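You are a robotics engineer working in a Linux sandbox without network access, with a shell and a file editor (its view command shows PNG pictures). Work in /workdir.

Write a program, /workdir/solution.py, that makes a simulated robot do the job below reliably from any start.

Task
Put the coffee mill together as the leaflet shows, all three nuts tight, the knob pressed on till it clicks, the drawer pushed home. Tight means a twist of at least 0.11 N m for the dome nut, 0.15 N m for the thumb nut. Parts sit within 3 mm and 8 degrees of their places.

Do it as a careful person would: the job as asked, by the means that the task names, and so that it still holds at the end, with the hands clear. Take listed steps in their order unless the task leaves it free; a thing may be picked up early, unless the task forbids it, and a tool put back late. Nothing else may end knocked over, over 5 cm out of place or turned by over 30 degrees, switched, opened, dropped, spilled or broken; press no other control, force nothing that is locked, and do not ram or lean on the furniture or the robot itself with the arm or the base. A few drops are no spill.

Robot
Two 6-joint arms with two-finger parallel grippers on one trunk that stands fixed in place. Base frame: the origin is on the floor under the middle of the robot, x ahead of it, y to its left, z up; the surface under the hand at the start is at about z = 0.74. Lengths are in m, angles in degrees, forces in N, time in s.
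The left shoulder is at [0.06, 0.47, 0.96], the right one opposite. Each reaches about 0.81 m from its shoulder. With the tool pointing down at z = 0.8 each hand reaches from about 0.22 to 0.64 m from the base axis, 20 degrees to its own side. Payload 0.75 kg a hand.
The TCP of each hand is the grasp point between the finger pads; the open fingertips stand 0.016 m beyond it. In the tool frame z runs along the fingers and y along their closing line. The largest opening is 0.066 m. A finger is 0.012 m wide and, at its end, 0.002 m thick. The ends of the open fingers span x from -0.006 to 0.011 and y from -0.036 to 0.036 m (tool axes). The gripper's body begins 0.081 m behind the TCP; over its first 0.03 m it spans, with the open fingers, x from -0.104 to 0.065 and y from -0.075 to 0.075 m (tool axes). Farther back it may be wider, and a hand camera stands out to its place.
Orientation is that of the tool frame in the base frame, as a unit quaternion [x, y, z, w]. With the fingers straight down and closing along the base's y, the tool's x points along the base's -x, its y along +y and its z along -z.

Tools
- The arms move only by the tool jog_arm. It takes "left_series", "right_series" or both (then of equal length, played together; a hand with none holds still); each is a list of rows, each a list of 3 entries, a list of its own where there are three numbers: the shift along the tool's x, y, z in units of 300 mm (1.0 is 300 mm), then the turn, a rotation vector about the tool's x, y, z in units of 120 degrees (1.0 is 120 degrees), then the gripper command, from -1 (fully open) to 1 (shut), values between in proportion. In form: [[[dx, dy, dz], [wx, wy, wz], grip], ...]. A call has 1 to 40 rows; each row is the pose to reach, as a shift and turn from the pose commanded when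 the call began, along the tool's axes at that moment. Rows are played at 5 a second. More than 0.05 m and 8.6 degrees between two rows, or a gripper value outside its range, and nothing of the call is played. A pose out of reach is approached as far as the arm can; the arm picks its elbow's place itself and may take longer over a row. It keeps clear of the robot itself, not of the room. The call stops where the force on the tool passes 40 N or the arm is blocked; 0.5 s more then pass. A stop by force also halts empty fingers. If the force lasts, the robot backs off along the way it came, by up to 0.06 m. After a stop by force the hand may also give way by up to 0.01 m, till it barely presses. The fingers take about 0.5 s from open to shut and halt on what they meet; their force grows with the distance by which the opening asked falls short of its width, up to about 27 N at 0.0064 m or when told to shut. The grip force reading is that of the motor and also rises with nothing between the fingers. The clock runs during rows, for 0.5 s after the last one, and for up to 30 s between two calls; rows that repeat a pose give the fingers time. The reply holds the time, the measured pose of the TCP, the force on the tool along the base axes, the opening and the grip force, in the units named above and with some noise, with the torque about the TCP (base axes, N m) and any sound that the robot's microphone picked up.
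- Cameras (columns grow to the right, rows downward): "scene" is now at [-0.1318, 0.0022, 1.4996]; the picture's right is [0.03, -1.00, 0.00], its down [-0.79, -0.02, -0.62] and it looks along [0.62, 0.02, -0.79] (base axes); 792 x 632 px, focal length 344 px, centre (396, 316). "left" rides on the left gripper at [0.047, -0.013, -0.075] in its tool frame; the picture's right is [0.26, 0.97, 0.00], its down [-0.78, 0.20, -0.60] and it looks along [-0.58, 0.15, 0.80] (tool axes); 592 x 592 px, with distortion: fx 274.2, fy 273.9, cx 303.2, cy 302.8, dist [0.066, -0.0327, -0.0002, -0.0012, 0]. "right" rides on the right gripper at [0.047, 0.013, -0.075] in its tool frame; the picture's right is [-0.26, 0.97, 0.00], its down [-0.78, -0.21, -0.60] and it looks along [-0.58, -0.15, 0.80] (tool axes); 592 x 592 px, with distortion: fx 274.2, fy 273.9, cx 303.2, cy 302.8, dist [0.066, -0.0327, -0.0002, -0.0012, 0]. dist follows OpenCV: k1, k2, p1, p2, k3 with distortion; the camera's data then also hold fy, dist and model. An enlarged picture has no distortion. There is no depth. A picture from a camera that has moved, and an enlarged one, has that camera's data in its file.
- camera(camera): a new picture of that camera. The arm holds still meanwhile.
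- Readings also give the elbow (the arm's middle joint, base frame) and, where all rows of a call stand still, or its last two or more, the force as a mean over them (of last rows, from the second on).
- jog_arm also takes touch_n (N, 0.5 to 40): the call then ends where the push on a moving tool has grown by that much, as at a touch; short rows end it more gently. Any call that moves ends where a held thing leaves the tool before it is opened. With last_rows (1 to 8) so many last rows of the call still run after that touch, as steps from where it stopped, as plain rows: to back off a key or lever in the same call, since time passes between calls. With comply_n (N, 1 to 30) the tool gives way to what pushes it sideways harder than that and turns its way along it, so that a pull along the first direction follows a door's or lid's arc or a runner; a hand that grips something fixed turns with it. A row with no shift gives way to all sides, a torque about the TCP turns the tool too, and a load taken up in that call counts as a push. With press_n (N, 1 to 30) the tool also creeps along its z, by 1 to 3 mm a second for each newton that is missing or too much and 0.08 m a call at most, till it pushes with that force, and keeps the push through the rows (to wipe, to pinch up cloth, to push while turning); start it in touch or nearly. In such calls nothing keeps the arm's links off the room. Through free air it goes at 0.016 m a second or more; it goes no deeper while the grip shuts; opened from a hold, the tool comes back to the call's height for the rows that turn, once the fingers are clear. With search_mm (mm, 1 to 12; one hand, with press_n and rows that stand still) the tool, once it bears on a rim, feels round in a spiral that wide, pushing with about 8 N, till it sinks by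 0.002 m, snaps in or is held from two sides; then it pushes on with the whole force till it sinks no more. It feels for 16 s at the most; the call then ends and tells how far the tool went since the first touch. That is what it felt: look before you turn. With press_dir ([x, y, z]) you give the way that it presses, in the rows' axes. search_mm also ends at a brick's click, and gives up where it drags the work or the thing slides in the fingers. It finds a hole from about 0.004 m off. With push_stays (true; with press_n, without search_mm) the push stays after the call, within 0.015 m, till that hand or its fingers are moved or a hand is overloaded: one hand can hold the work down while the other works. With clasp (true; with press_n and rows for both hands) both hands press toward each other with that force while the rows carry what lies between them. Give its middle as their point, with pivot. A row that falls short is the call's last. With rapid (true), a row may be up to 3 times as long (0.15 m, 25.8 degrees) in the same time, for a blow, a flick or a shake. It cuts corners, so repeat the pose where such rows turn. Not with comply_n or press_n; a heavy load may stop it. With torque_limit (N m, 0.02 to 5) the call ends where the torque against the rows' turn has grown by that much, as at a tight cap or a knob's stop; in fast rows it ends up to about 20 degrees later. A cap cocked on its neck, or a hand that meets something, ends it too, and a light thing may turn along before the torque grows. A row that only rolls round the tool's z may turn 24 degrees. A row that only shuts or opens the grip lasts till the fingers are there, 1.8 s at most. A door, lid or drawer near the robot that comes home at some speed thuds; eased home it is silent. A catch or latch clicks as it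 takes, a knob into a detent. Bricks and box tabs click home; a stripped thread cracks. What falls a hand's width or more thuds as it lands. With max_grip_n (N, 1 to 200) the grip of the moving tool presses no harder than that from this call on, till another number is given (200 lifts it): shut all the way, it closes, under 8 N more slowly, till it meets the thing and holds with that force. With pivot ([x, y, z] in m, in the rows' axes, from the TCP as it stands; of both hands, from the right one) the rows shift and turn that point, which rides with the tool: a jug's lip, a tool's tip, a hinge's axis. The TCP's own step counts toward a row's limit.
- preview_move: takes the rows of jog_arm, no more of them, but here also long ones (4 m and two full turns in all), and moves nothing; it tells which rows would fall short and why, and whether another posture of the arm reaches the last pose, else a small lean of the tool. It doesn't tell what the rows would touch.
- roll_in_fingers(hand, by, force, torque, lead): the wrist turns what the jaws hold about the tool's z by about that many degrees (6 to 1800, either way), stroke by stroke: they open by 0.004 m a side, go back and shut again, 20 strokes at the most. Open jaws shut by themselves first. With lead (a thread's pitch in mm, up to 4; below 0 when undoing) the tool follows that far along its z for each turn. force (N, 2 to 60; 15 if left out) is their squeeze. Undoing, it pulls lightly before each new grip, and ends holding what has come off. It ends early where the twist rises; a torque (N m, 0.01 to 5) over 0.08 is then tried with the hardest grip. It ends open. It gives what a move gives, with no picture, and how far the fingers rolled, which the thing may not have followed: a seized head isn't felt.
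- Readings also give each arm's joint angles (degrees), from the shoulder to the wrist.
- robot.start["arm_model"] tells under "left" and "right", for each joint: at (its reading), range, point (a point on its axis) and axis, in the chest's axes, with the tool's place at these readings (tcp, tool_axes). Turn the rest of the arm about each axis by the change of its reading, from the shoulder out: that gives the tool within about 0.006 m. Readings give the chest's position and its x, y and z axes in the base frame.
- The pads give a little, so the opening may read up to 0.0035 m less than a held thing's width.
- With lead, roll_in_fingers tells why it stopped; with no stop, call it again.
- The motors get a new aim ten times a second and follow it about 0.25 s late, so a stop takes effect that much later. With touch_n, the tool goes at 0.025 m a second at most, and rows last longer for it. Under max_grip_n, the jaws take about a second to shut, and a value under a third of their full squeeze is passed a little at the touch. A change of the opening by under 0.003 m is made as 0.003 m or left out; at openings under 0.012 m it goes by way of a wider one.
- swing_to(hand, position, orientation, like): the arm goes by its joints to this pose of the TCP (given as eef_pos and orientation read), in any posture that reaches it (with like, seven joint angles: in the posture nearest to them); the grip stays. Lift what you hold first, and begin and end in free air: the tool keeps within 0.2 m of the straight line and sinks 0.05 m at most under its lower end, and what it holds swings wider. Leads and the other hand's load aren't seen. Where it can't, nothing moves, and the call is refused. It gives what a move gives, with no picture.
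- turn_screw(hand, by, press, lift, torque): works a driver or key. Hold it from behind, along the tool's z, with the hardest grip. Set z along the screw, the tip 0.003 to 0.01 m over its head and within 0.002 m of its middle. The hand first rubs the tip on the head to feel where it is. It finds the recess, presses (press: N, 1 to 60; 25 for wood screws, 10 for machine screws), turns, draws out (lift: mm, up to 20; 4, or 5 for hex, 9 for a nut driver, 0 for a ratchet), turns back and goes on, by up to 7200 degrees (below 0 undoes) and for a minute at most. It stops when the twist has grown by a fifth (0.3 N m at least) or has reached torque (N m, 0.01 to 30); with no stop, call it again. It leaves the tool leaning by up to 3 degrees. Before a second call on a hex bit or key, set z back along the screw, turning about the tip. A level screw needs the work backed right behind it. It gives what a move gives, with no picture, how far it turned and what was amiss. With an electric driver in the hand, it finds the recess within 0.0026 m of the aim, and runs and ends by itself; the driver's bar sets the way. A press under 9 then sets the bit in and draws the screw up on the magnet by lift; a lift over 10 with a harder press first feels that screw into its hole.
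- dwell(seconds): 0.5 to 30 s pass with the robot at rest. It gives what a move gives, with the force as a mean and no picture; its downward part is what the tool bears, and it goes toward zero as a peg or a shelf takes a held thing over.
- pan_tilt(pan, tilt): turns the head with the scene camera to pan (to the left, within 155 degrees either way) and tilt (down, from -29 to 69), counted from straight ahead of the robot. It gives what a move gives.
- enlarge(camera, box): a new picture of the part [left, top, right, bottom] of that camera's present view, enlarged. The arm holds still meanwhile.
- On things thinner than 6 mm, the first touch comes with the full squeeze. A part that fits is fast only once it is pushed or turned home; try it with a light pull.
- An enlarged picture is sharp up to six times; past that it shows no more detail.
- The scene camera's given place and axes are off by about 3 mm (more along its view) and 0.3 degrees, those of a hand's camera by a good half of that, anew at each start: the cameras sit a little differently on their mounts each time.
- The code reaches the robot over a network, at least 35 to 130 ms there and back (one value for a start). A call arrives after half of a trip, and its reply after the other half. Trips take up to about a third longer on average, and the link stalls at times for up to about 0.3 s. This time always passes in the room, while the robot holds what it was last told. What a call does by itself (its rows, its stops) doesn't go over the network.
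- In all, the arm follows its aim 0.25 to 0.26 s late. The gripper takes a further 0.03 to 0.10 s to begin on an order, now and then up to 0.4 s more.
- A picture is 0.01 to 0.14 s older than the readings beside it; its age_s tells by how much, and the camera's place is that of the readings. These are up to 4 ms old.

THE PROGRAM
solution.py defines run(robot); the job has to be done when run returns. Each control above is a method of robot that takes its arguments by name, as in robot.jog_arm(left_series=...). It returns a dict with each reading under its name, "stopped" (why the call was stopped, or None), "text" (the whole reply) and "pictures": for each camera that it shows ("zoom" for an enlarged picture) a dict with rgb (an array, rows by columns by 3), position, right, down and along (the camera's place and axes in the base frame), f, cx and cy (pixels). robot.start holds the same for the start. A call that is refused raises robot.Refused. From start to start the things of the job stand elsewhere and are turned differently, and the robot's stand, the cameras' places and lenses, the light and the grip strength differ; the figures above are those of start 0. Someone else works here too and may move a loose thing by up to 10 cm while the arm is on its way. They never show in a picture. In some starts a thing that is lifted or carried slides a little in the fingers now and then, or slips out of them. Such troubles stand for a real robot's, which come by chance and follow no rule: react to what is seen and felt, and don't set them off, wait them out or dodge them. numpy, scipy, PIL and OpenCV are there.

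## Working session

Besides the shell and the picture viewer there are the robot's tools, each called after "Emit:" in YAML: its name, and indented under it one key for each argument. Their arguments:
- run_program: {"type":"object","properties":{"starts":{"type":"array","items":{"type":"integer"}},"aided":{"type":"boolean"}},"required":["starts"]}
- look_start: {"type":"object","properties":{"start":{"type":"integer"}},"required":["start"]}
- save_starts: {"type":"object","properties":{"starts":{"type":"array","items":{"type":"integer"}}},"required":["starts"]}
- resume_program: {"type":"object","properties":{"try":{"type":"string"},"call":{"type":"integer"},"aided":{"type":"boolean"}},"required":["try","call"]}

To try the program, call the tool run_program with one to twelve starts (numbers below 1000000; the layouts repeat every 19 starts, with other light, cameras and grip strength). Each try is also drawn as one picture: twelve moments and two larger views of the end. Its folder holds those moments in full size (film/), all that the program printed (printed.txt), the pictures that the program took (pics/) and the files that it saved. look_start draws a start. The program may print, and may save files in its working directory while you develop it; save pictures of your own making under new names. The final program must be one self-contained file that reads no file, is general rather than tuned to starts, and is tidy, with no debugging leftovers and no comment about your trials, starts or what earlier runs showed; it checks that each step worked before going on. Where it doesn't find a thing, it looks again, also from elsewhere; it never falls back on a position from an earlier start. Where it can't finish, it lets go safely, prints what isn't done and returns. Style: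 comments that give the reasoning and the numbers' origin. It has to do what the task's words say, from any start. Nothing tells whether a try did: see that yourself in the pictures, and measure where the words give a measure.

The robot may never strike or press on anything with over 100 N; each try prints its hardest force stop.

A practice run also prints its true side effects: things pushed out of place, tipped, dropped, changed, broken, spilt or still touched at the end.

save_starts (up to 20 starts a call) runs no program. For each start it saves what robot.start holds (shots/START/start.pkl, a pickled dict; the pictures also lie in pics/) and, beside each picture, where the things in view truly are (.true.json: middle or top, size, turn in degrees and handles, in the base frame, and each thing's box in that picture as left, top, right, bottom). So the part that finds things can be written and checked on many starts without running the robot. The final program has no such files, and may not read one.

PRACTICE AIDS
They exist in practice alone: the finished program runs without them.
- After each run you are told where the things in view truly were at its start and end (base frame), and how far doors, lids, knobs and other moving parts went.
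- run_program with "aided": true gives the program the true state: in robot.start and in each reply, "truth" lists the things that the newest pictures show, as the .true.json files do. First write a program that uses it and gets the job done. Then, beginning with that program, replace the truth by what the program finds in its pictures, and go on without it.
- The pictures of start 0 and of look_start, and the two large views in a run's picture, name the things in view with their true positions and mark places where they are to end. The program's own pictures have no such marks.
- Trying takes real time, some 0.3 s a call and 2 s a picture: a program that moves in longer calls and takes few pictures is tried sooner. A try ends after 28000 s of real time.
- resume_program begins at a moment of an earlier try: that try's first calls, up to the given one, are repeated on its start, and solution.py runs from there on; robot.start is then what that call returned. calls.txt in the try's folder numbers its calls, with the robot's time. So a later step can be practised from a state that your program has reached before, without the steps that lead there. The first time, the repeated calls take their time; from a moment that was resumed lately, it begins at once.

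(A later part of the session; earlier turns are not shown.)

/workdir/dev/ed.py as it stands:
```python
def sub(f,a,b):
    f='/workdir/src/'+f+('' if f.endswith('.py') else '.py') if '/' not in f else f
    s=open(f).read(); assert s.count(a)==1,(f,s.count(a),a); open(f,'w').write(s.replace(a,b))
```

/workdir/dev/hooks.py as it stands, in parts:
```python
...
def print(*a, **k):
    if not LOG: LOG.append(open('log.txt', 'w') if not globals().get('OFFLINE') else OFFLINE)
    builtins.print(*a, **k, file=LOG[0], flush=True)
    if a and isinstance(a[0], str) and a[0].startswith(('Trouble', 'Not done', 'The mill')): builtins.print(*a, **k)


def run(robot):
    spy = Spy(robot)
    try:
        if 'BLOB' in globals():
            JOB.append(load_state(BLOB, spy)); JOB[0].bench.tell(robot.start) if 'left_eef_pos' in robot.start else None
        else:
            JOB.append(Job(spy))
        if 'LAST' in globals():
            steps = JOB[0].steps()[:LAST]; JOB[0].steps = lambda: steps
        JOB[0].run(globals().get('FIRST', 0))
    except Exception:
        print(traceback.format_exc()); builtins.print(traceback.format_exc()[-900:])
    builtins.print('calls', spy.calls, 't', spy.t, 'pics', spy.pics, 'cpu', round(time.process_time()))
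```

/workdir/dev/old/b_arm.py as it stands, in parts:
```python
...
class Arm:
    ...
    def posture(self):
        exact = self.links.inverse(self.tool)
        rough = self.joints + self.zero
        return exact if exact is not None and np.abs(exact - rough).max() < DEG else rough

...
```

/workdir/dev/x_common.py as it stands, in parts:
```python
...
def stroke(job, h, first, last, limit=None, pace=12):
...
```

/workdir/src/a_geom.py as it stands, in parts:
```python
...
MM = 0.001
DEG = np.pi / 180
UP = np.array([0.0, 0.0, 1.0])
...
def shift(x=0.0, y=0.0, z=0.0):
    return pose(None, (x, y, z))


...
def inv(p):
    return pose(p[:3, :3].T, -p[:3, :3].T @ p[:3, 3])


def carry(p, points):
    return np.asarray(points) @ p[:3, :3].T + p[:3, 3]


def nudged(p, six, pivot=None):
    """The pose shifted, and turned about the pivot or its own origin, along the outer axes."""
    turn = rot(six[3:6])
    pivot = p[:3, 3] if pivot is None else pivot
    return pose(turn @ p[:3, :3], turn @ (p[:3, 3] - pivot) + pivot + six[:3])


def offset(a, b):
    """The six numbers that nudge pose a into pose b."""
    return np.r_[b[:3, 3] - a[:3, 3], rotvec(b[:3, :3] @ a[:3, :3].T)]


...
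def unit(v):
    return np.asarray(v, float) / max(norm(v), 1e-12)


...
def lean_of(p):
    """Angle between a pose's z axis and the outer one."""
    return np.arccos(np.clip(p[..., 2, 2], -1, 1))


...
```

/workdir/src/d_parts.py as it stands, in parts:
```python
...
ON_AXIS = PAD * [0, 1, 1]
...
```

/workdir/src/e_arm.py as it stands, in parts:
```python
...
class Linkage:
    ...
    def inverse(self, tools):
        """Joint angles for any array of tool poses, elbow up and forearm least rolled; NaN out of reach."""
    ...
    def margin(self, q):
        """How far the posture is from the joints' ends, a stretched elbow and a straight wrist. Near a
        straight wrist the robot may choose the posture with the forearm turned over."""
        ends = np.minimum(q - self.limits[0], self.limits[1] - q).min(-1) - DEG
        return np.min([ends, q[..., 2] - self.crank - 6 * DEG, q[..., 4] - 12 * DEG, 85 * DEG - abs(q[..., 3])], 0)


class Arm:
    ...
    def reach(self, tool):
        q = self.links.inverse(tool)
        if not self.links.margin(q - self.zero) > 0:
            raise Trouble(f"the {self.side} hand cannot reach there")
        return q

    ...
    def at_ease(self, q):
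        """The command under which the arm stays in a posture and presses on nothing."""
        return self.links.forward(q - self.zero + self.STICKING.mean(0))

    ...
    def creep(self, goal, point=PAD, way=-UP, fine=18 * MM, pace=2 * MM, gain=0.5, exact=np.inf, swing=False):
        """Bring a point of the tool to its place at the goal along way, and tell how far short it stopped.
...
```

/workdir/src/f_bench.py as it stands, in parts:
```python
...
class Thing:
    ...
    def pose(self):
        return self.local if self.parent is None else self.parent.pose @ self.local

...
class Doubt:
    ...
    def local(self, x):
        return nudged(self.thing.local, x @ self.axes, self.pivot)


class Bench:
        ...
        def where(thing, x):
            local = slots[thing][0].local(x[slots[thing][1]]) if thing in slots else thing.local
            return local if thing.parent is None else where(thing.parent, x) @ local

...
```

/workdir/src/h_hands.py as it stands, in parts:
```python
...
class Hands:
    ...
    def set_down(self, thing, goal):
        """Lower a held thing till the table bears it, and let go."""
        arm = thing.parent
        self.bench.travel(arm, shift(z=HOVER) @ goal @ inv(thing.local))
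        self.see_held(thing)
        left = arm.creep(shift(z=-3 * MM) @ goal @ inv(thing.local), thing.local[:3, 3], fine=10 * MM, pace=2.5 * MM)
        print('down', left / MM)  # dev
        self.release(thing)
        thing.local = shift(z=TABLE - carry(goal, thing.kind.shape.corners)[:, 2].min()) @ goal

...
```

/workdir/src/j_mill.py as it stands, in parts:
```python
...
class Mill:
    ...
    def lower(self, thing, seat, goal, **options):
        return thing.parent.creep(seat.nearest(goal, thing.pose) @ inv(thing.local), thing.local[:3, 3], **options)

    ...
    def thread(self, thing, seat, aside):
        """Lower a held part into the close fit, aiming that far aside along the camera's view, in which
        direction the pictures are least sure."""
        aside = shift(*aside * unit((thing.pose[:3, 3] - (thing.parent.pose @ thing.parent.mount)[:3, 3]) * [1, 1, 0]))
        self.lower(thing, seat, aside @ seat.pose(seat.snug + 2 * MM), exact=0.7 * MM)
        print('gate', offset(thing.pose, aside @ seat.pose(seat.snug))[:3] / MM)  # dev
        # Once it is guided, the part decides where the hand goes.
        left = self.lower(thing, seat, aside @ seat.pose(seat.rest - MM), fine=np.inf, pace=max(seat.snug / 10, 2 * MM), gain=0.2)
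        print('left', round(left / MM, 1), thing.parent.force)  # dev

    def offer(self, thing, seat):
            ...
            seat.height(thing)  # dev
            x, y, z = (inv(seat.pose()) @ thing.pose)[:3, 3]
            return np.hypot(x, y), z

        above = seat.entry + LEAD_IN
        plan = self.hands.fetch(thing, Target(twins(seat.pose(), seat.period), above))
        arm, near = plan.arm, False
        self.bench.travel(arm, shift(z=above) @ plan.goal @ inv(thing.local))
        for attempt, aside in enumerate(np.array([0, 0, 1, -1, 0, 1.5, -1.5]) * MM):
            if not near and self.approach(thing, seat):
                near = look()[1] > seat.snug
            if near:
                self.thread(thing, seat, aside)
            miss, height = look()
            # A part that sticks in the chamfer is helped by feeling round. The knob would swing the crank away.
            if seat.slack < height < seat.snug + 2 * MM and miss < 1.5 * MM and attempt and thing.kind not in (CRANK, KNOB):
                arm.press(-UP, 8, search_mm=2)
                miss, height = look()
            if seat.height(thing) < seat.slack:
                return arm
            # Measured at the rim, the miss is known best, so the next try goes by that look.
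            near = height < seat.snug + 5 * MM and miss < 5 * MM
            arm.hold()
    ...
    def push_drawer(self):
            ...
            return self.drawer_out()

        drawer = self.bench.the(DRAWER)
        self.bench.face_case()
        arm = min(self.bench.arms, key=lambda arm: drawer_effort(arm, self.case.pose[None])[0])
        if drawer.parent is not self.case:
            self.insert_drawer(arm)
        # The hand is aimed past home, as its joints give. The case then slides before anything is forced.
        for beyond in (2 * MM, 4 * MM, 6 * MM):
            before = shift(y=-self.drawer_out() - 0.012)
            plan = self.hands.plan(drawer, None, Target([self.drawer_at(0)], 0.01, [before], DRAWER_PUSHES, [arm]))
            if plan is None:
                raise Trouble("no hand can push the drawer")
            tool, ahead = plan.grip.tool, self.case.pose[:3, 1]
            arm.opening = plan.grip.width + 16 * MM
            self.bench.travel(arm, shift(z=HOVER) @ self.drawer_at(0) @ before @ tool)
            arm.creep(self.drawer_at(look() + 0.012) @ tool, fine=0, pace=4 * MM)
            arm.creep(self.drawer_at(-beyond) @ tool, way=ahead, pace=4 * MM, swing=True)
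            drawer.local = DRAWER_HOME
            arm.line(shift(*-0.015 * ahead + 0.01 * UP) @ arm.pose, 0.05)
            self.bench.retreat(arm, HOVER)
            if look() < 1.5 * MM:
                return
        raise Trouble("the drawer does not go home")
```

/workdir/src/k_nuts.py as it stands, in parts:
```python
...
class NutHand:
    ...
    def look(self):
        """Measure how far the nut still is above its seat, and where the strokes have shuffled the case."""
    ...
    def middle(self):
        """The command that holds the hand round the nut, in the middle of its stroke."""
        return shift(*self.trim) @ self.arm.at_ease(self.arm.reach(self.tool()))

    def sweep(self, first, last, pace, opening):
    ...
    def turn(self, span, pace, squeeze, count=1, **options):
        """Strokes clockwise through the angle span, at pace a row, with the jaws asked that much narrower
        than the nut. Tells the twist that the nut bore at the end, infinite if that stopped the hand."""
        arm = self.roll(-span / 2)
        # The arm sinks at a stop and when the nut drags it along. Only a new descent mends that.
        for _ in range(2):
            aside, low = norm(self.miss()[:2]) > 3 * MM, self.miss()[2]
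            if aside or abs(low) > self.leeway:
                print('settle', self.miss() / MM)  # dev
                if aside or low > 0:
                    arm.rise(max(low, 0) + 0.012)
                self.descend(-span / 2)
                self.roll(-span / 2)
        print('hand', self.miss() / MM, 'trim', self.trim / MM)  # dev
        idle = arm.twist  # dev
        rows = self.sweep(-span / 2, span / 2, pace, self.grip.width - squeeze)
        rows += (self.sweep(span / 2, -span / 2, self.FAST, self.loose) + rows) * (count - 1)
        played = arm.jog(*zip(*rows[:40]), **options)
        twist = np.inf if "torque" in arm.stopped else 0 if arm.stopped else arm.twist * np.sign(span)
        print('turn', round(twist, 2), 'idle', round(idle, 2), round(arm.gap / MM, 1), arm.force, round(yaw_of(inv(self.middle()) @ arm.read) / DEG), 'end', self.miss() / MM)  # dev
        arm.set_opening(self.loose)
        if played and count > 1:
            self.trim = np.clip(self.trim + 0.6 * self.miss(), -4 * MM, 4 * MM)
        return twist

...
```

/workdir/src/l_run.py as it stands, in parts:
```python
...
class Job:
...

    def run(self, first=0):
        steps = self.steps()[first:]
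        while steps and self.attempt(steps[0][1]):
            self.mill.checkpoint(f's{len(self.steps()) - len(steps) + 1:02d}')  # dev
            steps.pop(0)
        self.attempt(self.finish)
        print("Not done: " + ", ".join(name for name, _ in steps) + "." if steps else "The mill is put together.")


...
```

```bash
cd /workdir; cp -r src dev/old/src_ctx11a; cat dev/ed.py; cat src/a_geom.py; grep -n "ON_AXIS\|^PAD\|TIPS" src/*.py | head; cat dev/dry.sh; sed -n 1,200p dev/p1.py
```

```text
def sub(f,a,b):
    f='/workdir/src/'+f+('' if f.endswith('.py') else '.py') if '/' not in f else f
    s=open(f).read(); assert s.count(a)==1,(f,s.count(a),a); open(f,'w').write(s.replace(a,b))
from collections import namedtuple
from copy import copy
from functools import partial
from itertools import combinations, product

import cv2
import numpy as np
from scipy.optimize import least_squares
from scipy.spatial import ConvexHull, KDTree
from scipy.spatial.transform import Rotation

MM = 0.001
DEG = np.pi / 180
UP = np.array([0.0, 0.0, 1.0])
TABLE = 0.74  # the height of the work surface, as the task gives it


class Trouble(Exception):
    """A step went wrong in a way that another look and another try may mend."""


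# ---------------------------------------------------------------- geometry

def rot(vector):
    """Rotation matrix of a rotation vector."""
    return cv2.Rodrigues(np.asarray(vector, float))[0]


def rotvec(matrix):
    return Rotation.from_matrix(matrix[:3, :3]).as_rotvec()


def about(axis, angles):
    """Rotation matrices about the axis with that number, for any array of angles."""
    i, j = (axis + 1) % 3, (axis + 2) % 3
    out = np.zeros(np.shape(angles) + (3, 3))
    out[..., axis, axis] = 1
    out[..., i, i] = out[..., j, j] = np.cos(angles)
    out[..., j, i] = np.sin(angles)
    out[..., i, j] = -out[..., j, i]
    return out


def pose(rotation=None, position=(0, 0, 0)):
    out = np.eye(4)
    if rotation is not None:
        out[:3, :3] = rotation[:3, :3]
    out[:3, 3] = position
    return out


def shift(x=0.0, y=0.0, z=0.0):
    return pose(None, (x, y, z))


def spin(x=0.0, y=0.0, z=0.0):
    return pose(rot((x, y, z)))


def standing(x, y, z, yaw=0.0):
    return pose(rot((0, 0, yaw)), (x, y, z))


def inv(p):
    return pose(p[:3, :3].T, -p[:3, :3].T @ p[:3, 3])


def carry(p, points):
    return np.asarray(points) @ p[:3, :3].T + p[:3, 3]


def nudged(p, six, pivot=None):
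    """The pose shifted, and turned about the pivot or its own origin, along the outer axes."""
    turn = rot(six[3:6])
    pivot = p[:3, 3] if pivot is None else pivot
    return pose(turn @ p[:3, :3], turn @ (p[:3, 3] - pivot) + pivot + six[:3])


def offset(a, b):
    """The six numbers that nudge pose a into pose b."""
    return np.r_[b[:3, 3] - a[:3, 3], rotvec(b[:3, :3] @ a[:3, :3].T)]


def between(a, b, count):
    """Evenly spaced poses after a, up to b."""
    step = offset(a, b) / count
    return [nudged(a, step * (k + 1)) for k in range(count)]


def twins(p, period):
    """The poses that come to the same for a thing with that period about its z; 0 is for a round one."""
    return [p @ spin(z=angle) for angle in np.arange(0, 2 * np.pi - 1e-6, period or 15 * DEG)]


def norm(v):
    return float(np.linalg.norm(v))


def unit(v):
    return np.asarray(v, float) / max(norm(v), 1e-12)


def wrap(angle, period=2 * np.pi):
    return (angle + period / 2) % period - period / 2


def yaw_of(p):
    return float(np.arctan2(p[1, 0] - p[0, 1], p[0, 0] + p[1, 1]))


def lean_of(p):
    """Angle between a pose's z axis and the outer one."""
    return np.arccos(np.clip(p[..., 2, 2], -1, 1))


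def upright(p):
    return lean_of(p) < 30 * DEG
src/d_parts.py:88:PAD = np.array([2, 0, 11]) * MM  # the middle of the fingers' last centimetre
src/d_parts.py:89:TIPS = np.array([2, 0, 16]) * MM
src/d_parts.py:140:ON_AXIS = PAD * [0, 1, 1]
src/d_parts.py:142:                 ("brass", 8, (0, 0, 17)), grips((0, 0, 16), 20.9, pad=ON_AXIS), (0, 90, 180), all_sides(14, 20.9))
src/d_parts.py:150:                0, ("grey", 9, (0, 0, 13)), grips((0, 0, 7.5), 24, pad=ON_AXIS), (0, 90, 180), all_sides(6, 24))
src/i_spot.py:12:DRAWER_PUSHES = grips((0, -7.4, 18), 20, (90,), (36, 42, 48), TIPS - (5 * MM, 0, 0))
src/i_spot.py:13:KNOB_PRESSES = grips((0, 0, 34), 0, tilts=(0, 15), pad=TIPS)
src/j_mill.py:253:            arm.creep(knob.pose @ tool, TIPS, fine=10 * MM, pace=3 * MM)
src/k_nuts.py:33:        return self.arm.miss(self.tool(), ON_AXIS)
src/k_nuts.py:37:        if self.arm.creep(self.tool(angle), ON_AXIS, fine=12 * MM) > 4 * MM:
cd /workdir
(timeout 570 python dev/p1.py 0 2 4 6 8 10 12 14 16 18 > /tmp/o1 2>&1 &  timeout 570 python dev/p1.py 1 3 5 7 9 11 13 15 17 > /tmp/o2 2>&1; wait); cat /tmp/o1 /tmp/o2 | grep -v "The mill" | sed -E 's/ [a-z]+:[lr](0|1)\.[0-9]\/[0-9]+/./g'
# kinematic dry run of the whole job on the saved layouts
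import sys,json,glob,io as _io
OFFLINE=sys.stdout if '-v' in sys.argv else _io.StringIO()
exec(''.join(open(f).read() for f in sorted(glob.glob('/workdir/src/*.py')))+open('/workdir/dev/hooks.py').read())
say=builtins.print
class Fake:
    class Refused(Exception): pass
    def __init__(s,n): s.start=pickle.load(open(f'/workdir/shots/{n}/start.pkl','rb')); s.calls=0; s.t=0; s.truth=[]; s.width={'left':0,'right':0}; s.cmd={}; s.open={'left':.066,'right':.066}; s.worst=(1,'')
    def reply(s):
        r={'text':'heard: snap' if getattr(s,'pressing',0) else '' ,'stopped':None}
        for a in s.bench.arms:
            c=s.cmd.setdefault(a.side,a.read); q=a.links.inverse(c)
            assert np.isfinite(q).all()
            r.update({a.side+'_joint angles':np.insert(q/DEG,2,0),a.side+'_finger_gap':max(s.open[a.side],s.width[a.side]),a.side+'_wrist_force':[0,0,0],a.side+'_torque':[0,0,0.3],a.side+'_orientation':Rotation.from_matrix(c[:3,:3]).as_quat(),a.side+'_eef_pos':c[:3,3]})
        s.calls+=1; return r
    def jog_arm(s,left_series=None,right_series=None,**o):
        side='left' if left_series else 'right'; rows=left_series or right_series; assert 0<len(rows)<=40
        s.pressing='press_n' in o; s.reply(); c0=last=s.cmd[side]
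        for d,w,g in rows:
            c=c0@pose(rot(np.array(w)*120*DEG),np.array(d)*.3); st=inv(last)@c; rv=rotvec(st)
            assert norm(st[:3,3])<=.05 and (norm(rv)<8.6*DEG or norm(rv)<24*DEG and norm(rv[:2])<1e-4 and norm(st[:3,3])<1e-4),(st,rv/DEG)
            last=c
        s.cmd[side]=last; s.open[side]=(1-g)*.033; s.t+=len(rows)*.2+.6
        if s.open[side]>s.width[side]: s.width[side]=0
        return s.reply()
    def swing_to(s,hand,position,orientation,like): s.cmd[hand]=pose(Rotation.from_quat(orientation).as_matrix(),position); s.t+=.9; return s.reply()
Arm.STICKING=Arm.STICKING*0; Arm.fit_mount=lambda s,p:s.given_mount
Bench.snap=lambda s,arm,points=None:None
Bench.shown=lambda s,*a:1.
Bench.measure=lambda s,p,d:{t:1. for t in s.things}
Bench.evidence=lambda s,p,shape,places,but:np.eye(len(places))[15 if shape is SQUARE else 0]*50
Mill.checkpoint=lambda s,n:None
Job.look_round=lambda s:None
def _rec(s): raise SystemExit
_tr=Bench.travel
def tr(s,arm,tool,alone=True):
    try: _tr(s,arm,tool,alone)
    except Trouble:
        o=s.other(arm); ob=s.obstacles(arm)+o.body(o.posture,o.gap)
        say('   TRAVEL',[f.name for f in traceback.extract_stack()][-5:],(arm.posture/DEG).round(),(arm.links.inverse(tool)/DEG).round(),[[round(min(s.clearance(arm,q+arm.SHOULDER*r*DEG,max(arm.gap,arm.opening),ob,.05))*1e3) for r in (0,4,8,16,26)] for q in np.linspace(arm.posture,arm.links.inverse(tool),5)]); raise
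Bench.travel=tr
Job.recover=_rec
_pick=Hands.pick
def pick(s,thing,plan):
    s.bench.robot.width[plan.arm.side]=0; so=plan.arm.set_opening
    def f(o): s.bench.robot.width[plan.arm.side]=plan.grip.width; so(o)
    plan.arm.set_opening=f; _pick(s,thing,plan); del plan.arm.set_opening
    OUT.append(f'{thing.kind.name.split()[0]}:{plan.arm.side[0]}{plan.cost:.1f}/{180-lean_of(plan.goal@plan.grip.tool)/DEG:.0f}')
Hands.pick=pick
_turn=NutHand.turn
def turn(s,span,pace,squeeze,count=1,**o):
    _turn(s,span,pace,squeeze,count,**o)
    if o: s.seat.assume(s.nut,0); return np.inf
    s.mill.cone.local=s.mill.cone.local@spin(z=-span); return 0
NutHand.turn=turn
_ph=Nuts.plan_hold
def ph(s,*a):
    r=_ph(s,*a); OUT.append(f'[{r[0].side[0]} az{r[1]/DEG:.0f} dir{(r[2]+yaw_of(s.mill.case.pose))/DEG%360:.0f} tilt{180-lean_of(r[3].tool)/DEG:.0f} up{int(r[3].tool[2,0]>0)}]'); return r
Nuts.plan_hold=ph
def layout(n):
    r=Fake(n); job=Job(r); r.bench=job.bench; T={}
    for f in glob.glob(f'/workdir/shots/{n}/pics/*.true.json'):
        for t in json.load(open(f))['things']:
            if t['name'] in TRUE_NAMES and t['centre'][0]<1: T[(t['name'],*t['centre'])]=t
    for t in T.values():
        th=next((th for th in job.bench.things if th.kind is TRUE_NAMES[t['name']] and th.local is None),None)
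        if th and th.kind is not LEAFLET: th.local=true_pose(t)
    edge=.295 if n in (6,11) else .15 if n in (4,5,7) else .245
    job.survey.edges=np.array([[-1,0,edge],[1,0,-.9],[0,1,-.7],[0,-1,-.6]])
    for th in job.survey.missing:
        if th.kind.grips:
            th.local=standing(.45,.3,TABLE); th.local=next(job.hands.free_spots(th,th.kind.rests[0]))[0]; OUT.append('+'+th.kind.name)
    return job
if __name__=='__main__':
  for n in [int(a) for a in sys.argv[1:] if a!='-v'] or range(19):
    OUT=[]; job=layout(n); t0=time.time()
    try: job.run()
    except SystemExit: pass
    c=job.mill.case.pose
    say(n,c[:2,3]/MM,round(yaw_of(c)/DEG),' '.join(OUT),'t',round(job.bench.robot.t),'calls',job.bench.robot.calls,'cpu',round(time.time()-t0),flush=True)
```

```bash
cd /workdir; awk '/fit 174 /{p=1} /fit 177 /{p=0} p' runs/051_start62/log.txt | cut -c1-130; grep -n "# dev" src/*.py | grep -v "^\S*\s*print(" | cut -c1-170
```

```text
 fit 174 call 1418 t 1931.7: case [ 0.  0.1 -0.3] [ 0.1 -0.2 -0.1]; cone burr [-0. -0. 0.] [0.3 0. 0.2]; crank [-0.1 0.  0. ] [ 0.
height knob [-2.2  0.3 29.8] 0.0 0
   creep [ -1.6   1.5 -12.8] [-0. -0.  0.] lead [-0.   1.3  1.6] f [ 0.1 -3.7  5.1]
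   creep [ -0.2   0.  -10.6] [-0.   0.1 -0.1] lead [-0.2  0.2  1.8] f [ 0.6 -3.6  6.4]
   creep [-0.  -0.4 -9. ] [-0.   0.1 -0.1] lead [-0.1 -0.2  1.4] f [ 0.3 -3.5  5.5]
   creep [ 0.1 -0.9 -7. ] [-0.   0.1 -0.1] lead [ 0.1 -0.9  1.4] f [ 1.7 -3.7  5.3]
   creep [ 0.9 -1.  -4.5] [-0.1 -0.2 -0.1] lead [ 0.9 -1.3  1.8] f [-0.5  1.3  3.8]
   creep [ 0.7 -0.3 -2.3] [-0.1 -0.2 -0.1] lead [ 1.2 -1.   2. ] f [-1.2 -0.1  4.5]
   creep [ 0.6  0.1 -0.6] [-0.1 -0.2 -0. ] lead [ 1.4 -0.8  3.1] f [-1.2  3.3  4.1]
gate [ 0.6  0.  -2.6]
   creep [  0.4  -0.1 -16.6] [-0.1 -0.2  0. ] lead [ 1.4 -0.8  3.1] f [-1.2  3.3  4.1]
   creep [  0.3   0.2 -14.9] [-0.1 -0.2 -0.1] lead [ 1.3 -0.5  2.8] f [-1.3  1.6  4.3]
   creep [  0.2   0.3 -12.9] [-0.1 -0.2 -0.1] lead [ 1.2 -0.4  2.8] f [-0.9  2.6  3.6]
   creep [  0.1   0.1 -12.3] [-0.1 -0.2 -0.1] lead [ 1.1 -0.5  1.4] f [-1.6 -5.6  7.7]
   creep [  0.2  -0.1 -12.2] [-0.3 -0.1 -0. ] lead [ 1.1 -0.6 -0.5] f [-1.4 -0.9  8.8]
left 12.2 [-1.4 -0.9  8.8]
 fit 175 call 1430 t 1941.9: case [-0.3 -0.7 1.1] [ 0.1 -0.4 -0.5]; cone burr [-0. 0. 0.] [-0.4 -0.1 -0.7]; crank [ 0.1 -0. -0. ] 
height knob [-1.4 -0.4 13.2] 1.0 0
height knob [-1.4 -0.4 13.2] 1.0 0
   creep [  1.2  -0.8 -16.3] [-0.9 -1.6  0.1] lead [ 1.2 -2.1  9.2] f [-1.9 13.2 -0.8]
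   creep [  0.4   0.3 -17. ] [-0.2 -0.8 -0.1] lead [ 0.7 -1.7  6.5] f [-1.3  7.2  2. ]
   creep [  0.1   1.  -16.9] [ 0.1 -0.6  0. ] lead [ 0.5 -1.   4.5] f [-0.7  2.6  3.6]
   creep [  0.3   1.5 -16.6] [ 0.3 -0.6 -0. ] lead [ 0.7 -0.1  2.8] f [ 1.  -4.7  5. ]
   creep [ -0.3   1.1 -14.9] [ 0.5 -0.1 -0.2] lead [0.3 0.1 2.5] f [ 0.1 -4.2  5.1]
   creep [ -0.1   0.1 -12.3] [ 0.2 -0.1  0.2] lead [ 0.3 -0.4  3.1] f [ 0.3 -4.3  4.5]
   creep [ -0.3   0.3 -11.2] [ 0.2 -0.1  0.2] lead [ 0.1 -0.2  2.2] f [ 0.5 -4.   4.5]
   creep [-0.1 -0.2 -8.2] [0.1 0.  0.1] lead [ 0.2 -0.5  3.2] f [-0.7  4.5  2.4]
   creep [-0.  -0.5 -6.1] [-0.2  0.1  0.1] lead [ 0.2 -0.8  3.4] f [-0.3  5.5  3. ]
   creep [ 0.2 -0.7 -4.3] [-0.2  0.1  0.1] lead [ 1.  -1.   3.3] f [-0.1  1.2  5.1]
   creep [-0.1  0.  -2.9] [-0.2  0.2  0. ] lead [ 1.1 -0.5  2.7] f [ 0.8 -2.9  4.7]
   creep [-0.1 -0.2 -1. ] [-0.2  0.3 -0.2] lead [ 1.1 -0.6  2.6] f [-0.7 -0.1  3.2]
   creep [0.4 1.  1.2] [ 0.3 -0.1  0.1] lead [1.5 0.3 2.7] f [-1.1 -5.1  3.6]
gate [ 0.4  1.  -0.8]
   creep [  0.5   0.9 -14.8] [ 0.3 -0.1  0. ] lead [1.5 0.3 2.7] f [-1.1 -5.1  3.6]
   creep [ -0.2   0.7 -12.8] [ 0.4 -0.1  0.1] lead [0.9 0.2 2.6] f [-0.3 -4.8  4.3]
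   creep [ -0.2   0.6 -12.6] [ 0.4 -0.1  0.1] lead [0.7 0.2 0.8] f [-0.4 -4.8  7.3]
   creep [ -0.2   0.3 -12.5] [0.2 0.1 0. ] lead [ 0.6 -0.1 -1. ] f [-1.5 -5.3  8.4]
left 12.5 [-1.5 -5.3  8.4]
 fit 176 call 1450 t 1958.5: case [ 0. -0.2 0.2] [ 0.1 -0.1 0.1]; cone burr [0. 0. 0.] [-0.  0.1 -0.2]; crank [ 0.1 -0. -0. ] [ 0.
height knob [-2.3 -0.3 14. ] 0.3 0
height knob [-2.3 -0.3 14. ] 0.3 0
   creep [  0.9   1.1 -17.7] [-1.  -0.9  0. ] lead [ 0.8 -1.1  8.4] f [-1.9 15.5 -1.4]
   creep [  0.5   1.7 -17.3] [-0.4 -0.5 -0.2] lead [ 0.7 -0.2  6.8] f [ 1.1 -9.2  3.5]
   creep [  0.5   0.8 -15.1] [-0.4 -0.3 -0. ] lead [ 0.9 -0.3  6.9] f [ 2.  -8.6  2.7]
   creep [  0.1   0.7 -14.4] [-0.1  0.  -0.2] lead [ 0.9 -0.1  5.7] f [ 0.5 -7.   3. ]
   creep [ -0.    0.2 -12.6] [-0.1  0.  -0.2] lead [ 0.9 -0.2  5.5] f [ 0.6 -6.5  2.5]
   creep [ -0.2  -0.  -11.1] [-0.   0.1 -0.1] lead [ 0.7 -0.4  5. ] f [ 0.5 -7.4  3.8]
   creep [ -0.3   0.4 -10.6] [ 0.2  0.1 -0.1] lead [ 0.4 -0.1  3.5] f [ 0.4 -2.9  3.2]
   creep [-0.6 -0.1 -7.6] [0.  0.  0.1] lead [-0.1 -0.5  4.5] f [ 0.3 -6.3  3.7]
   creep [-0.5  0.2 -7.1] [ 0.1 -0.1  0.2] lead [-0.4 -0.2  3. ] f [ 0.  -4.   3.8]
   creep [-0.2 -0.2 -6.2] [ 0.3  0.2 -0. ] lead [-0.3 -0.6  1.9] f [ 0.4 -3.1  5.4]
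   creep [ 0.1 -0.1 -4.1] [0.2 0.1 0. ] lead [-0.1 -0.7  2. ] f [ 0.  -3.4  5.3]
   creep [-0.3  0.1 -2.3] [0.2 0.1 0. ] lead [ 0.1 -0.3  1.8] f [-0.1 -3.8  5.3]
   creep [-0.6  0.2 -0.3] [0.2 0.2 0.2] lead [-0.3 -0.3  1.8] f [ 0.9 -1.1  4.2]
gate [-0.6  0.2 -2.3]
   creep [ -0.5   0.  -16.3] [ 0.2  0.2 -0. ] lead [-0.3 -0.3  1.8] f [ 0.9 -1.1  4.2]
   creep [  0.2  -0.6 -12.7] [-0.2 -0.  -0.1] lead [ 0.2 -0.7  3.4] f [-0.4  8.1  2.2]
   creep [  0.2  -0.6 -12.6] [-0.2 -0.  -0.1] lead [ 0.2 -0.8  1.5] f [0.5 3.9 4.8]
   creep [  0.2  -0.6 -11.5] [-0.3 -0.  -0.2] lead [ 0.2 -0.9  0.6] f [-1.7  1.3  6.4]
   creep [  0.3  -0.6 -11.3] [-0.2  0.1 -0.2] lead [ 0.4 -0.9 -1.2] f [-0.6 -0.4  8.3]
   creep [  0.3  -0.4 -11. ] [-0.2  0.2 -0.2] lead [ 0.6 -0.7 -2.8] f [-1.5 -0.6  9.4]
left 11.0 [-1.5 -0.6  9.4]
src/f_bench.py:117:        self.fitted(pictures, sights, x, slots)  # dev
src/f_bench.py:148:            if len(sight.points): print('  opening', sign, len(sight.points), sight.likeness(NONE, 2)[0].round(2), round(self.facing))  # dev
src/g_survey.py:150:                self.rated(score, kind, place, thing)  # dev
src/j_mill.py:115:            self.compare(thing)  # dev
src/j_mill.py:155:            seat.height(thing)  # dev
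src/j_mill.py:207:        self.compare(self.cone)  # dev
src/j_mill.py:305:            self.drawer_out()  # dev
src/j_mill.py:309:            self.compare(drawer)  # dev
src/j_mill.py:347:            self.compare(drawer)  # dev
src/k_nuts.py:47:        self.mill.compare(self.nut)  # dev
src/k_nuts.py:77:        idle = arm.twist  # dev
src/k_nuts.py:224:        self.mill.checkpoint('dome_on')  # dev
src/l_run.py:76:                if not isinstance(trouble, Trouble): print('Trouble', traceback.format_exc())  # dev
src/l_run.py:87:            self.mill.checkpoint(f's{len(self.steps()) - len(steps) + 1:02d}')  # dev
```

```bash
cd /workdir; python - <<'E'
import sys; sys.path.insert(0,'dev')
from ed import sub
# --- nut hand
sub('k_nuts','''        """The command that holds the hand round the nut, in the middle of its stroke."""
        return shift(*self.trim) @ self.arm.at_ease(self.arm.reach(self.tool()))
''','''        """The command that holds the hand round the nut, in the middle of its stroke. The shoulder would stick,
        which costs up to 10 mm of height. So it stays as it is, and the hand leans a little instead."""
        arm, tool = self.arm, self.tool()
        across, point = unit(np.cross(UP, tool[:3, 3] - arm.links.shoulder)), carry(tool, ON_AXIS)
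        tools = np.array([nudged(tool, np.r_[0, 0, 0, lean * across], point) for lean in np.linspace(-2.5, 2.5, 51) * DEG])
        postures = arm.links.inverse(tools)
        changes = np.where(arm.links.margin(postures - arm.zero) > 0, np.abs(postures[:, 1] - arm.posture[1]), np.inf)
        return shift(*self.trim) @ arm.at_ease(arm.reach(tools[changes.argmin()]))
''')
sub('k_nuts','''Tells the twist that the nut bore at the end, infinite if that stopped the hand."""''',
 '''Tells the twist that the nut bore at the end. It is infinite if it stopped the hand,
        or if it made the pads slip so that they rolled off the nut."""''')
sub('k_nuts','''        twist = np.inf if "torque" in arm.stopped else 0 if arm.stopped else arm.twist * np.sign(span)
''','''        stood = "torque" in arm.stopped or "left the tool" in arm.stopped
        twist = np.inf if stood else 0 if arm.stopped else arm.twist * np.sign(span)
''')
sub('k_nuts','''        if played and count > 1:
''','''        if played and count > 1:
''')
sub('k_nuts','''        print('hand', self.miss() / MM, 'trim', self.trim / MM)  # dev
        idle = arm.twist  # dev
''','''        print('hand', self.miss() / MM, 'lean', round(180 - lean_of(arm.pose) / DEG, 1), 'trim', self.trim / MM)  # dev
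        idle = arm.twist  # dev
''')
# --- insertion retries
sub('j_mill','''        """Lower a held part into the close fit, aiming that far aside along the camera's view, in which
        direction the pictures are least sure."""
        aside = shift(*aside * unit((thing.pose[:3, 3] - (thing.parent.pose @ thing.parent.mount)[:3, 3]) * [1, 1, 0]))
''','''        """Lower a held part into the close fit, aiming that far aside."""
        aside = shift(*aside)
''')
sub('j_mill','''        for attempt, aside in enumerate(np.array([0, 0, 1, -1, 0, 1.5, -1.5]) * MM):
''','''        # The pictures are least sure along the camera's view. So the later tries aim aside that way, first
        # against the side on which the part has landed.
        view, landed = unit((thing.pose[:3, 3] - (arm.pose @ arm.mount)[:3, 3]) * [1, 1, 0]), 0
        for attempt, aside in enumerate(np.array([0, 0, 1, 1.6, -1, 0, -1.6]) * MM):
''')
sub('j_mill','''                self.thread(thing, seat, aside)
            miss, height = look()
''','''                self.thread(thing, seat, aside * view * (-1 if landed > 0 else 1))
            miss, height = look()
            if attempt < 2:
                landed += offset(seat.pose(), thing.pose)[:3] @ view
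''')
sub('j_mill','''        left = self.lower(thing, seat, aside @ seat.pose(seat.rest - MM), fine=np.inf, pace=max(seat.snug / 10, 2 * MM), gain=0.2)
        print('left', round(left / MM, 1), thing.parent.force)  # dev
''','''        self.lower(thing, seat, aside @ seat.pose(seat.rest - MM), fine=np.inf, pace=max(seat.snug / 10, 2 * MM), gain=0.2)
        print('left', offset(thing.pose, aside @ seat.pose(seat.rest - MM))[:3] / MM, thing.parent.force)  # dev
''')
sub('h_hands','''        left = arm.creep(shift(z=-3 * MM) @ goal @ inv(thing.local), thing.local[:3, 3], fine=10 * MM, pace=2.5 * MM)
        print('down', left / MM)  # dev
''','''        arm.creep(shift(z=-3 * MM) @ goal @ inv(thing.local), thing.local[:3, 3], fine=10 * MM, pace=2.5 * MM)
        print('down', offset(thing.pose, goal)[:3] / MM)  # dev
''')
# --- drawer
sub('j_mill','''        for beyond in (2 * MM, 4 * MM, 6 * MM):
''','''        # A drawer that is home is measured as 0.5 to 2 mm out; the task allows 3 mm.
        for beyond, enough in np.array([(2, 1.5), (4, 2.5), (6, 2.8)]) * MM:
''')
sub('j_mill','''            if look() < 1.5 * MM:
''','''            if look() < enough:
''')
sub('l_run','''    def run(self, first=0):
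        steps = self.steps()[first:]
''','''    def run(self):
        steps = self.steps()
''')
sub('/workdir/dev/hooks.py',"JOB[0].run(globals().get('FIRST', 0))","JOB[0].run()")
E
grep -n "held thing left\|left the tool" -r runs/051_start40/log.txt | head -2 | cut -c1-200
cat src/f_bench.py
```

```text
1098:   [1114 jog_arm] stopped in row 18 (right hand): the held thing left the tool; the commanded pose is now the measured one stopped in row 18 (right hand): the held thing left the tool; the comman
1105:   [1122 jog_arm] stopped in row 24 (right hand): the held thing left the tool; the commanded pose is now the measured one stopped in row 24 (right hand): the held thing left the tool; the comman


# ---------------------------------------------------------------- what the robot knows

class Thing:
    """A thing on the table, in a hand or in the mill. local is its pose in its parent's frame."""

    def __init__(self, kind, local=None):
        self.kind, self.local, self.parent = kind, local, None

    @property
    def pose(self):
        return self.local if self.parent is None else self.parent.pose @ self.local

    @property
    def piece(self):
        return self.kind.shape, self.pose

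    @property
    def corners(self):
        return carry(self.pose, self.kind.shape.corners)

    def attach(self, parent):
        self.local = self.pose if parent is None else inv(parent.pose) @ self.pose
        self.parent = parent

    def rides_on(self, other):
        return self is other or self.parent is other or isinstance(self.parent, Thing) and self.parent.rides_on(other)


class Doubt:
    """How far a thing may be from where it is believed: shifts in mm and turns in degrees about
    the pivot, all in its parent's frame."""

    def __init__(self, thing, shifts, turns, pivot=None):
        self.thing, self.pivot = thing, pivot
        six = np.r_[np.ones(3) * shifts * MM, np.ones(3) * turns * DEG]
        self.axes, self.spread = np.eye(6)[six > 0], six[six > 0]

    def local(self, x):
        return nudged(self.thing.local, x @ self.axes, self.pivot)


class Bench:
    """The things and the arms: measures them, and moves the arms clear of them."""

    # The robot's own platform overhangs the table, and a wall stands close on its right.
    PLATFORM_X, PLATFORM_Z, WALL_Y = 0.185, 0.83, -0.6

    def __init__(self, robot):
        self.robot = robot
        self.arms = [Arm(robot, side) for side in ("left", "right")]
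        self.things = []
        self.scene_error = np.eye(4)  # takes the scene camera's places to the hands'
        self.facing = 0.0  # the evidence that the drawer's opening is on the side where it is believed to be

    def the(self, kind):
        return next(thing for thing in self.things if thing.kind is kind)

    def tell(self, reply):
        for arm in self.arms:
            arm.note(reply)

    @property
    def placed(self):
        return [thing for thing in self.things if thing.local is not None]

    def other(self, arm):
        return self.arms[arm is self.arms[0]]

    # -------- measuring

    def snap(self, arm, points=None):
        """A picture by the hand camera, enlarged round the points if there are any."""
        if points is None:
            picture = Picture(self.robot.camera(camera=arm.side)["pictures"][arm.side])
        else:
            pixels = arm.lens.pixels(carry(inv(arm.pose @ arm.mount), points))
            # Enlarging by more than six shows no more detail.
            size = int(np.clip(np.ptp(pixels, axis=0).max() + 16, arm.lens.size[0] / 6, arm.lens.size[0]))
            corner = np.clip((pixels.min(0) + pixels.max(0) - size) / 2, 0, arm.lens.size - size).astype(int)
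            box = [*corner.tolist(), *(corner + size).tolist()]
            picture = Picture(self.robot.enlarge(camera=arm.side, box=box)["pictures"]["zoom"])
        arm.settle(picture.given @ inv(arm.given_mount))
        other = self.other(arm)
        picture.pose, picture.fingers = arm.pose @ arm.mount, arm.pieces(arm.pose, arm.gap)[:2] + other.pieces(other.pose, other.gap)
        return picture

    def measure(self, pictures, doubts):
        """Fit the doubted things, with all that rides on them, to the pictures. Tells for each of them
        what share of its edges was found."""
        ends = np.cumsum([len(doubt.spread) for doubt in doubts])
        slots = {doubt.thing: (doubt, slice(end - len(doubt.spread), end)) for doubt, end in zip(doubts, ends)}
        spread = np.concatenate([doubt.spread for doubt in doubts])

        def where(thing, x):
            local = slots[thing][0].local(x[slots[thing][1]]) if thing in slots else thing.local
            return local if thing.parent is None else where(thing.parent, x) @ local

        def share(own):
            return np.average([sight.support for sight in own], weights=[len(sight.points) + 1e-6 for sight in own])

        sights = {thing: [] for thing in self.placed if any(thing.rides_on(root) for root in slots)}
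        for picture in pictures:
            back = inv(picture.pose)
            places = {thing: lambda x, thing=thing, back=back: back @ where(thing, x) for thing in self.placed}
            hands = [(shape, lambda x, at=back @ at: at, 0.3 * MM) for shape, at in picture.fingers]
            for thing, own in sights.items():
                screens = [(t.kind.shape, place, 0.4 * MM) for t, place in places.items() if t is not thing]
                view = picture.coarse(thing.pose[:3, 3], thing.kind.shape.rough)
                own.append(Sight(view, thing.kind.shape, places[thing], screens + hands))
        x = np.zeros(len(spread))
        for root, (_, slot) in slots.items():
            riders = [sight for thing, own in sights.items() if thing.rides_on(root) for sight in own]
            x = search(riders, x, np.diag(spread)[slot])
        x, _ = refine(sum(sights.values(), []), x, spread)
        self.fitted(pictures, sights, x, slots)  # dev
        for thing, (doubt, slot) in slots.items():
            thing.local = doubt.local(x[slot])
        found, case = {thing: share(own) for thing, own in sights.items()}, self.the(CASE)
        if case in found:
            if found[case] > 0.6:
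                self.see_opening(pictures[0])
            # From some sides the case shows few clear edges, so what is in it speaks for it too.
            found[case] = max(found[case], share([s for thing, own in sights.items() if thing.rides_on(case) for s in own]) - 0.1)
        return found

    def sight(self, picture, shape, at, but=(), solid=True):
        """The edges that a shape at a pose would show past the hands and all things but some."""
        back = inv(picture.pose)
        screens = [(other, lambda x, there=back @ there: there, -0.5 * MM) for other, there in self.obstacles(*but) + picture.fingers]
        sight = Sight(picture, shape, lambda x: back @ at, screens, solid)
        sight.sample(NONE)
        return sight

    def shown(self, picture, shape, at, *but):
        """The share of a shape's edges in a picture that nothing else hides."""
        bare, screened = Sight(picture, shape, lambda x: inv(picture.pose) @ at), self.sight(picture, shape, at, but)
        for sight in (bare, screened):
            sight.sample(NONE, 10 ** 4)
        return len(screened.points) / (len(bare.points) + 1)

    def see_opening(self, picture):
        """The case's two long walls differ only by the opening. Weigh what the picture shows of them."""
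        for sign, turn in ((1, 0), (-1, np.pi)):
            sight = self.sight(picture, OPENING, self.the(CASE).pose @ spin(z=turn), solid=False)
            self.facing += sign * len(sight.points) * (sight.likeness(NONE, 2)[0] - 0.35)
            if len(sight.points): print('  opening', sign, len(sight.points), sight.likeness(NONE, 2)[0].round(2), round(self.facing))  # dev

    def face_case(self):
        """Turn the case's frame about if the opening has shown up on the other side."""
        case = self.the(CASE)
        if self.facing < 0:
            self.facing, case.local = -self.facing, case.local @ spin(z=np.pi)
            for thing in self.things:
                if thing.parent is case:
                    thing.local = spin(z=np.pi) @ thing.local

    def evidence(self, picture, shape, places, but):
        """How much a picture speaks for a shape at each of the poses; 0 where it would be hidden."""
        sights = [self.sight(picture, shape, at, [but]) for at in places]
        moves = np.array(list(product((-3, 0, 3), repeat=2)))
        return np.array([len(sight.points) * (sight.likeness(NONE, 2, moves).max() - 0.3) for sight in sights])

    # -------- keeping clear

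    def obstacles(self, *but):
        return [thing.piece for thing in self.placed if not any(thing.rides_on(other) for other in but)]

    def clearance(self, arm, q, gap, obstacles, enough):
        """Room round an arm with its load: to the table, and to everything else."""
        pieces = arm.body(q, gap)
        pieces += [(thing.kind.shape, arm.links.forward(q) @ thing.local) for thing in self.things if thing.parent is arm]
        x, y, z = np.vstack([carry(at, shape.corners) for shape, at in pieces]).T
        room = min(np.maximum(x - self.PLATFORM_X, z - self.PLATFORM_Z).min(), y.min() - self.WALL_Y, enough)
        return z.min() - TABLE, gap_between(pieces, obstacles, room)

    def travel(self, arm, tool, alone=True):
        """Take an arm to a tool pose by its joints, raised as far as it takes to pass over everything.
        It always ends by lowering, which leaves the shoulder ready for a descent."""
        other = self.other(arm)
        if alone:
            self.park(other)
        first, last = arm.posture, arm.reach(tool)
        obstacles = self.obstacles(arm) + other.body(other.posture, other.gap)

        def room(q):
            return min(self.clearance(arm, q, max(arm.gap, arm.opening), obstacles, 0.03))

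        def leg(a, b, wanted):
            """The postures between a and b, 3 degrees apart in the main joints, if they all have that room."""
            path = np.linspace(a, b, int(np.abs((b - a) * [1, 1, 1, 0.5, 0.5, 0.25]).max() / DEG / 3) + 2)
            return list(path) if all(room(q) > wanted for q in path[1:]) else None

        def lifts(q, wanted, least):
            """Ways up from a posture: straight where the arm reaches that, and by the shoulder alone."""
            tops = [(rise, top) for rise in (0, 0.03, 0.07, 0.12, 0.18)[least:] for top in (
                arm.links.inverse(shift(z=rise) @ arm.links.forward(q)), q + arm.SHOULDER * rise / 0.42)[:1 + (rise > 0)]]
            ways = [(rise, leg(q, top, wanted)) for rise, top in tops if arm.links.margin(top - arm.zero) > 0 or not rise]
            return [(rise, way) for rise, way in ways if way]

        # On the way across, the arm may be up to 20 mm off its path.
        ends = room(first) - 0.004, room(last) - 0.004
        for wanted in (0.025, 0.012, min(0.006, *ends)):
            ways = product(lifts(first, min(wanted, ends[0]), 0), lifts(last, min(wanted, ends[1]), 1))
            for (_, up), (_, down) in sorted(ways, key=lambda way: (way[0][0] + way[1][0]) * (1 if wanted > 0.01 else -1)):
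                across = leg(up[-1], down[-1], wanted)
                if across:
                    return arm.follow(up[1:] + across[1:-1] + down[::-1])
        raise Trouble(f"no free way for the {arm.side} arm")

    def retreat(self, arm, least=0.02):
        """Go straight up till the hand and its load are well clear of everything."""
        obstacles = self.obstacles(arm)
        for height in np.arange(least, 0.17, 0.01):
            q = arm.links.inverse(shift(z=height) @ arm.pose)
            if np.isnan(q).any() or min(self.clearance(arm, q, arm.OPEN, obstacles, 0.02)) >= 0.02:
                break
        arm.rise(height)

    @staticmethod
    def withdraw(arm):
        """Draw the fingers back along their length."""
        arm.line(arm.pose @ shift(z=-0.05), 0.06)

    @staticmethod
    def parking(arm):
        """High up beside the work, where the hand hides nothing from the scene camera."""
        return standing(0.4, 0.43 * np.sign(arm.links.shoulder[1]), TABLE + 0.31) @ spin(y=np.pi)

    def parked(self, arm):
        return norm(offset(arm.pose, self.parking(arm)) * [1, 1, 1, 0.1, 0.1, 0.1]) < 0.05

    def park(self, arm):
        if not self.parked(arm):
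            self.travel(arm, self.parking(arm), alone=False)

    def viewpoint(self, arm, point, distance, turn=0.0, tilt=20 * DEG):
        """A tool pose that points at point from a distance, or a little more if there is no room, with
        its azimuth about turn off the line from the shoulder and about that tilt. None if there is none."""
        way = point - arm.links.shoulder
        wishes = sorted(product(np.arange(-90, 91, 15) * DEG, np.arange(-20, 61, 10) * DEG),
                        key=lambda w: 0.5 * (w[0] - turn) ** 2 + (w[1] - tilt) ** 2)
        obstacles = self.obstacles(arm)
        for more, (azimuth, lean) in product((0, 0.03, 0.06), wishes):
            tool = standing(*point, np.arctan2(way[1], way[0]) + azimuth) @ spin(y=np.pi - lean) @ shift(z=-distance - more)
            if arm.strain(tool) < 2.5 and min(self.clearance(arm, arm.reach(tool), arm.OPEN, obstacles, 0.04)) > 0.03:
                return tool
        return None

    # -------- calibration

    def calibrate(self):
        """The joints read up to a few degrees wrong, by the same amount throughout. Each hand looks at
        the case from three sides; the offsets are those that make all views agree that it stands
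        level on the table, near where the scene camera saw it."""
        case = self.the(CASE)
        seen, views = case.local, []
        for arm in self.arms:
            count = 0
            for turn, tilt in ((0, 25), (45, 15), (-45, 30), (0, 10), (20, 40)):
                tool = self.viewpoint(arm, carry(case.local, [0, 0, 0.08]), 0.15, turn * DEG, tilt * DEG)
                if count == 3 or tool is None:
                    break
                self.travel(arm, tool)
                picture, before = self.snap(arm), case.local
                wrist = carry(arm.pose, [0, 0, -arm.links.hand])
                doubt = Doubt(case, 4, 1.0, carry(before, [0, 0, 0.08])) if count else Doubt(case, 6, 3, wrist)
                support = self.measure([picture], [doubt])[case]
                found, case.local = inv(arm.pose) @ case.local, before
                if support > 0.6:
                    count += 1
                    views.append((arm, arm.read, arm.joints, found))
                    case.local = self.solve_offsets(views, seen)
            if count < 2:
                raise Trouble(f"the {arm.side} camera does not make out the case")
        self.scene_error = shift(*offset(seen, case.local)[:2])
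        for thing in self.placed:
            if thing is not case:
                thing.local = self.scene_error @ thing.local

    def solve_offsets(self, views, seen):
        def case_at(x):
            return nudged(seen, np.r_[x[12:14], 0, 0, 0, x[14]])

        def errors(x):
            zeros = dict(zip(self.arms, x[:12].reshape(2, 6)))
            misses = [offset(case_at(x), arm.corrected(read, joints, zeros[arm]) @ found)
                      for arm, read, joints, found in views]
            # A view is good to about 1 mm and 0.35 degrees.
            return np.r_[x / spread, np.ravel(np.array(misses) / ([MM] * 3 + [0.35 * DEG] * 3))]

        spread = np.r_[np.tile([0.5, 0.5, 0.5, 3, 3, 3], 2) * DEG, 7 * MM, 7 * MM, DEG]
        result = least_squares(errors, np.zeros(15), x_scale=spread, loss="soft_l1", f_scale=2)
        print('calib', (result.x[:12] / DEG).round(2), (result.x[12:14] / MM).round(1), result.fun[15:].reshape(-1, 6)[-1].round(1))  # dev
        for arm, zero in zip(self.arms, result.x[:12].reshape(2, 6)):
            arm.zero = zero
            arm.settle(arm.read)
        return case_at(result.x)
```

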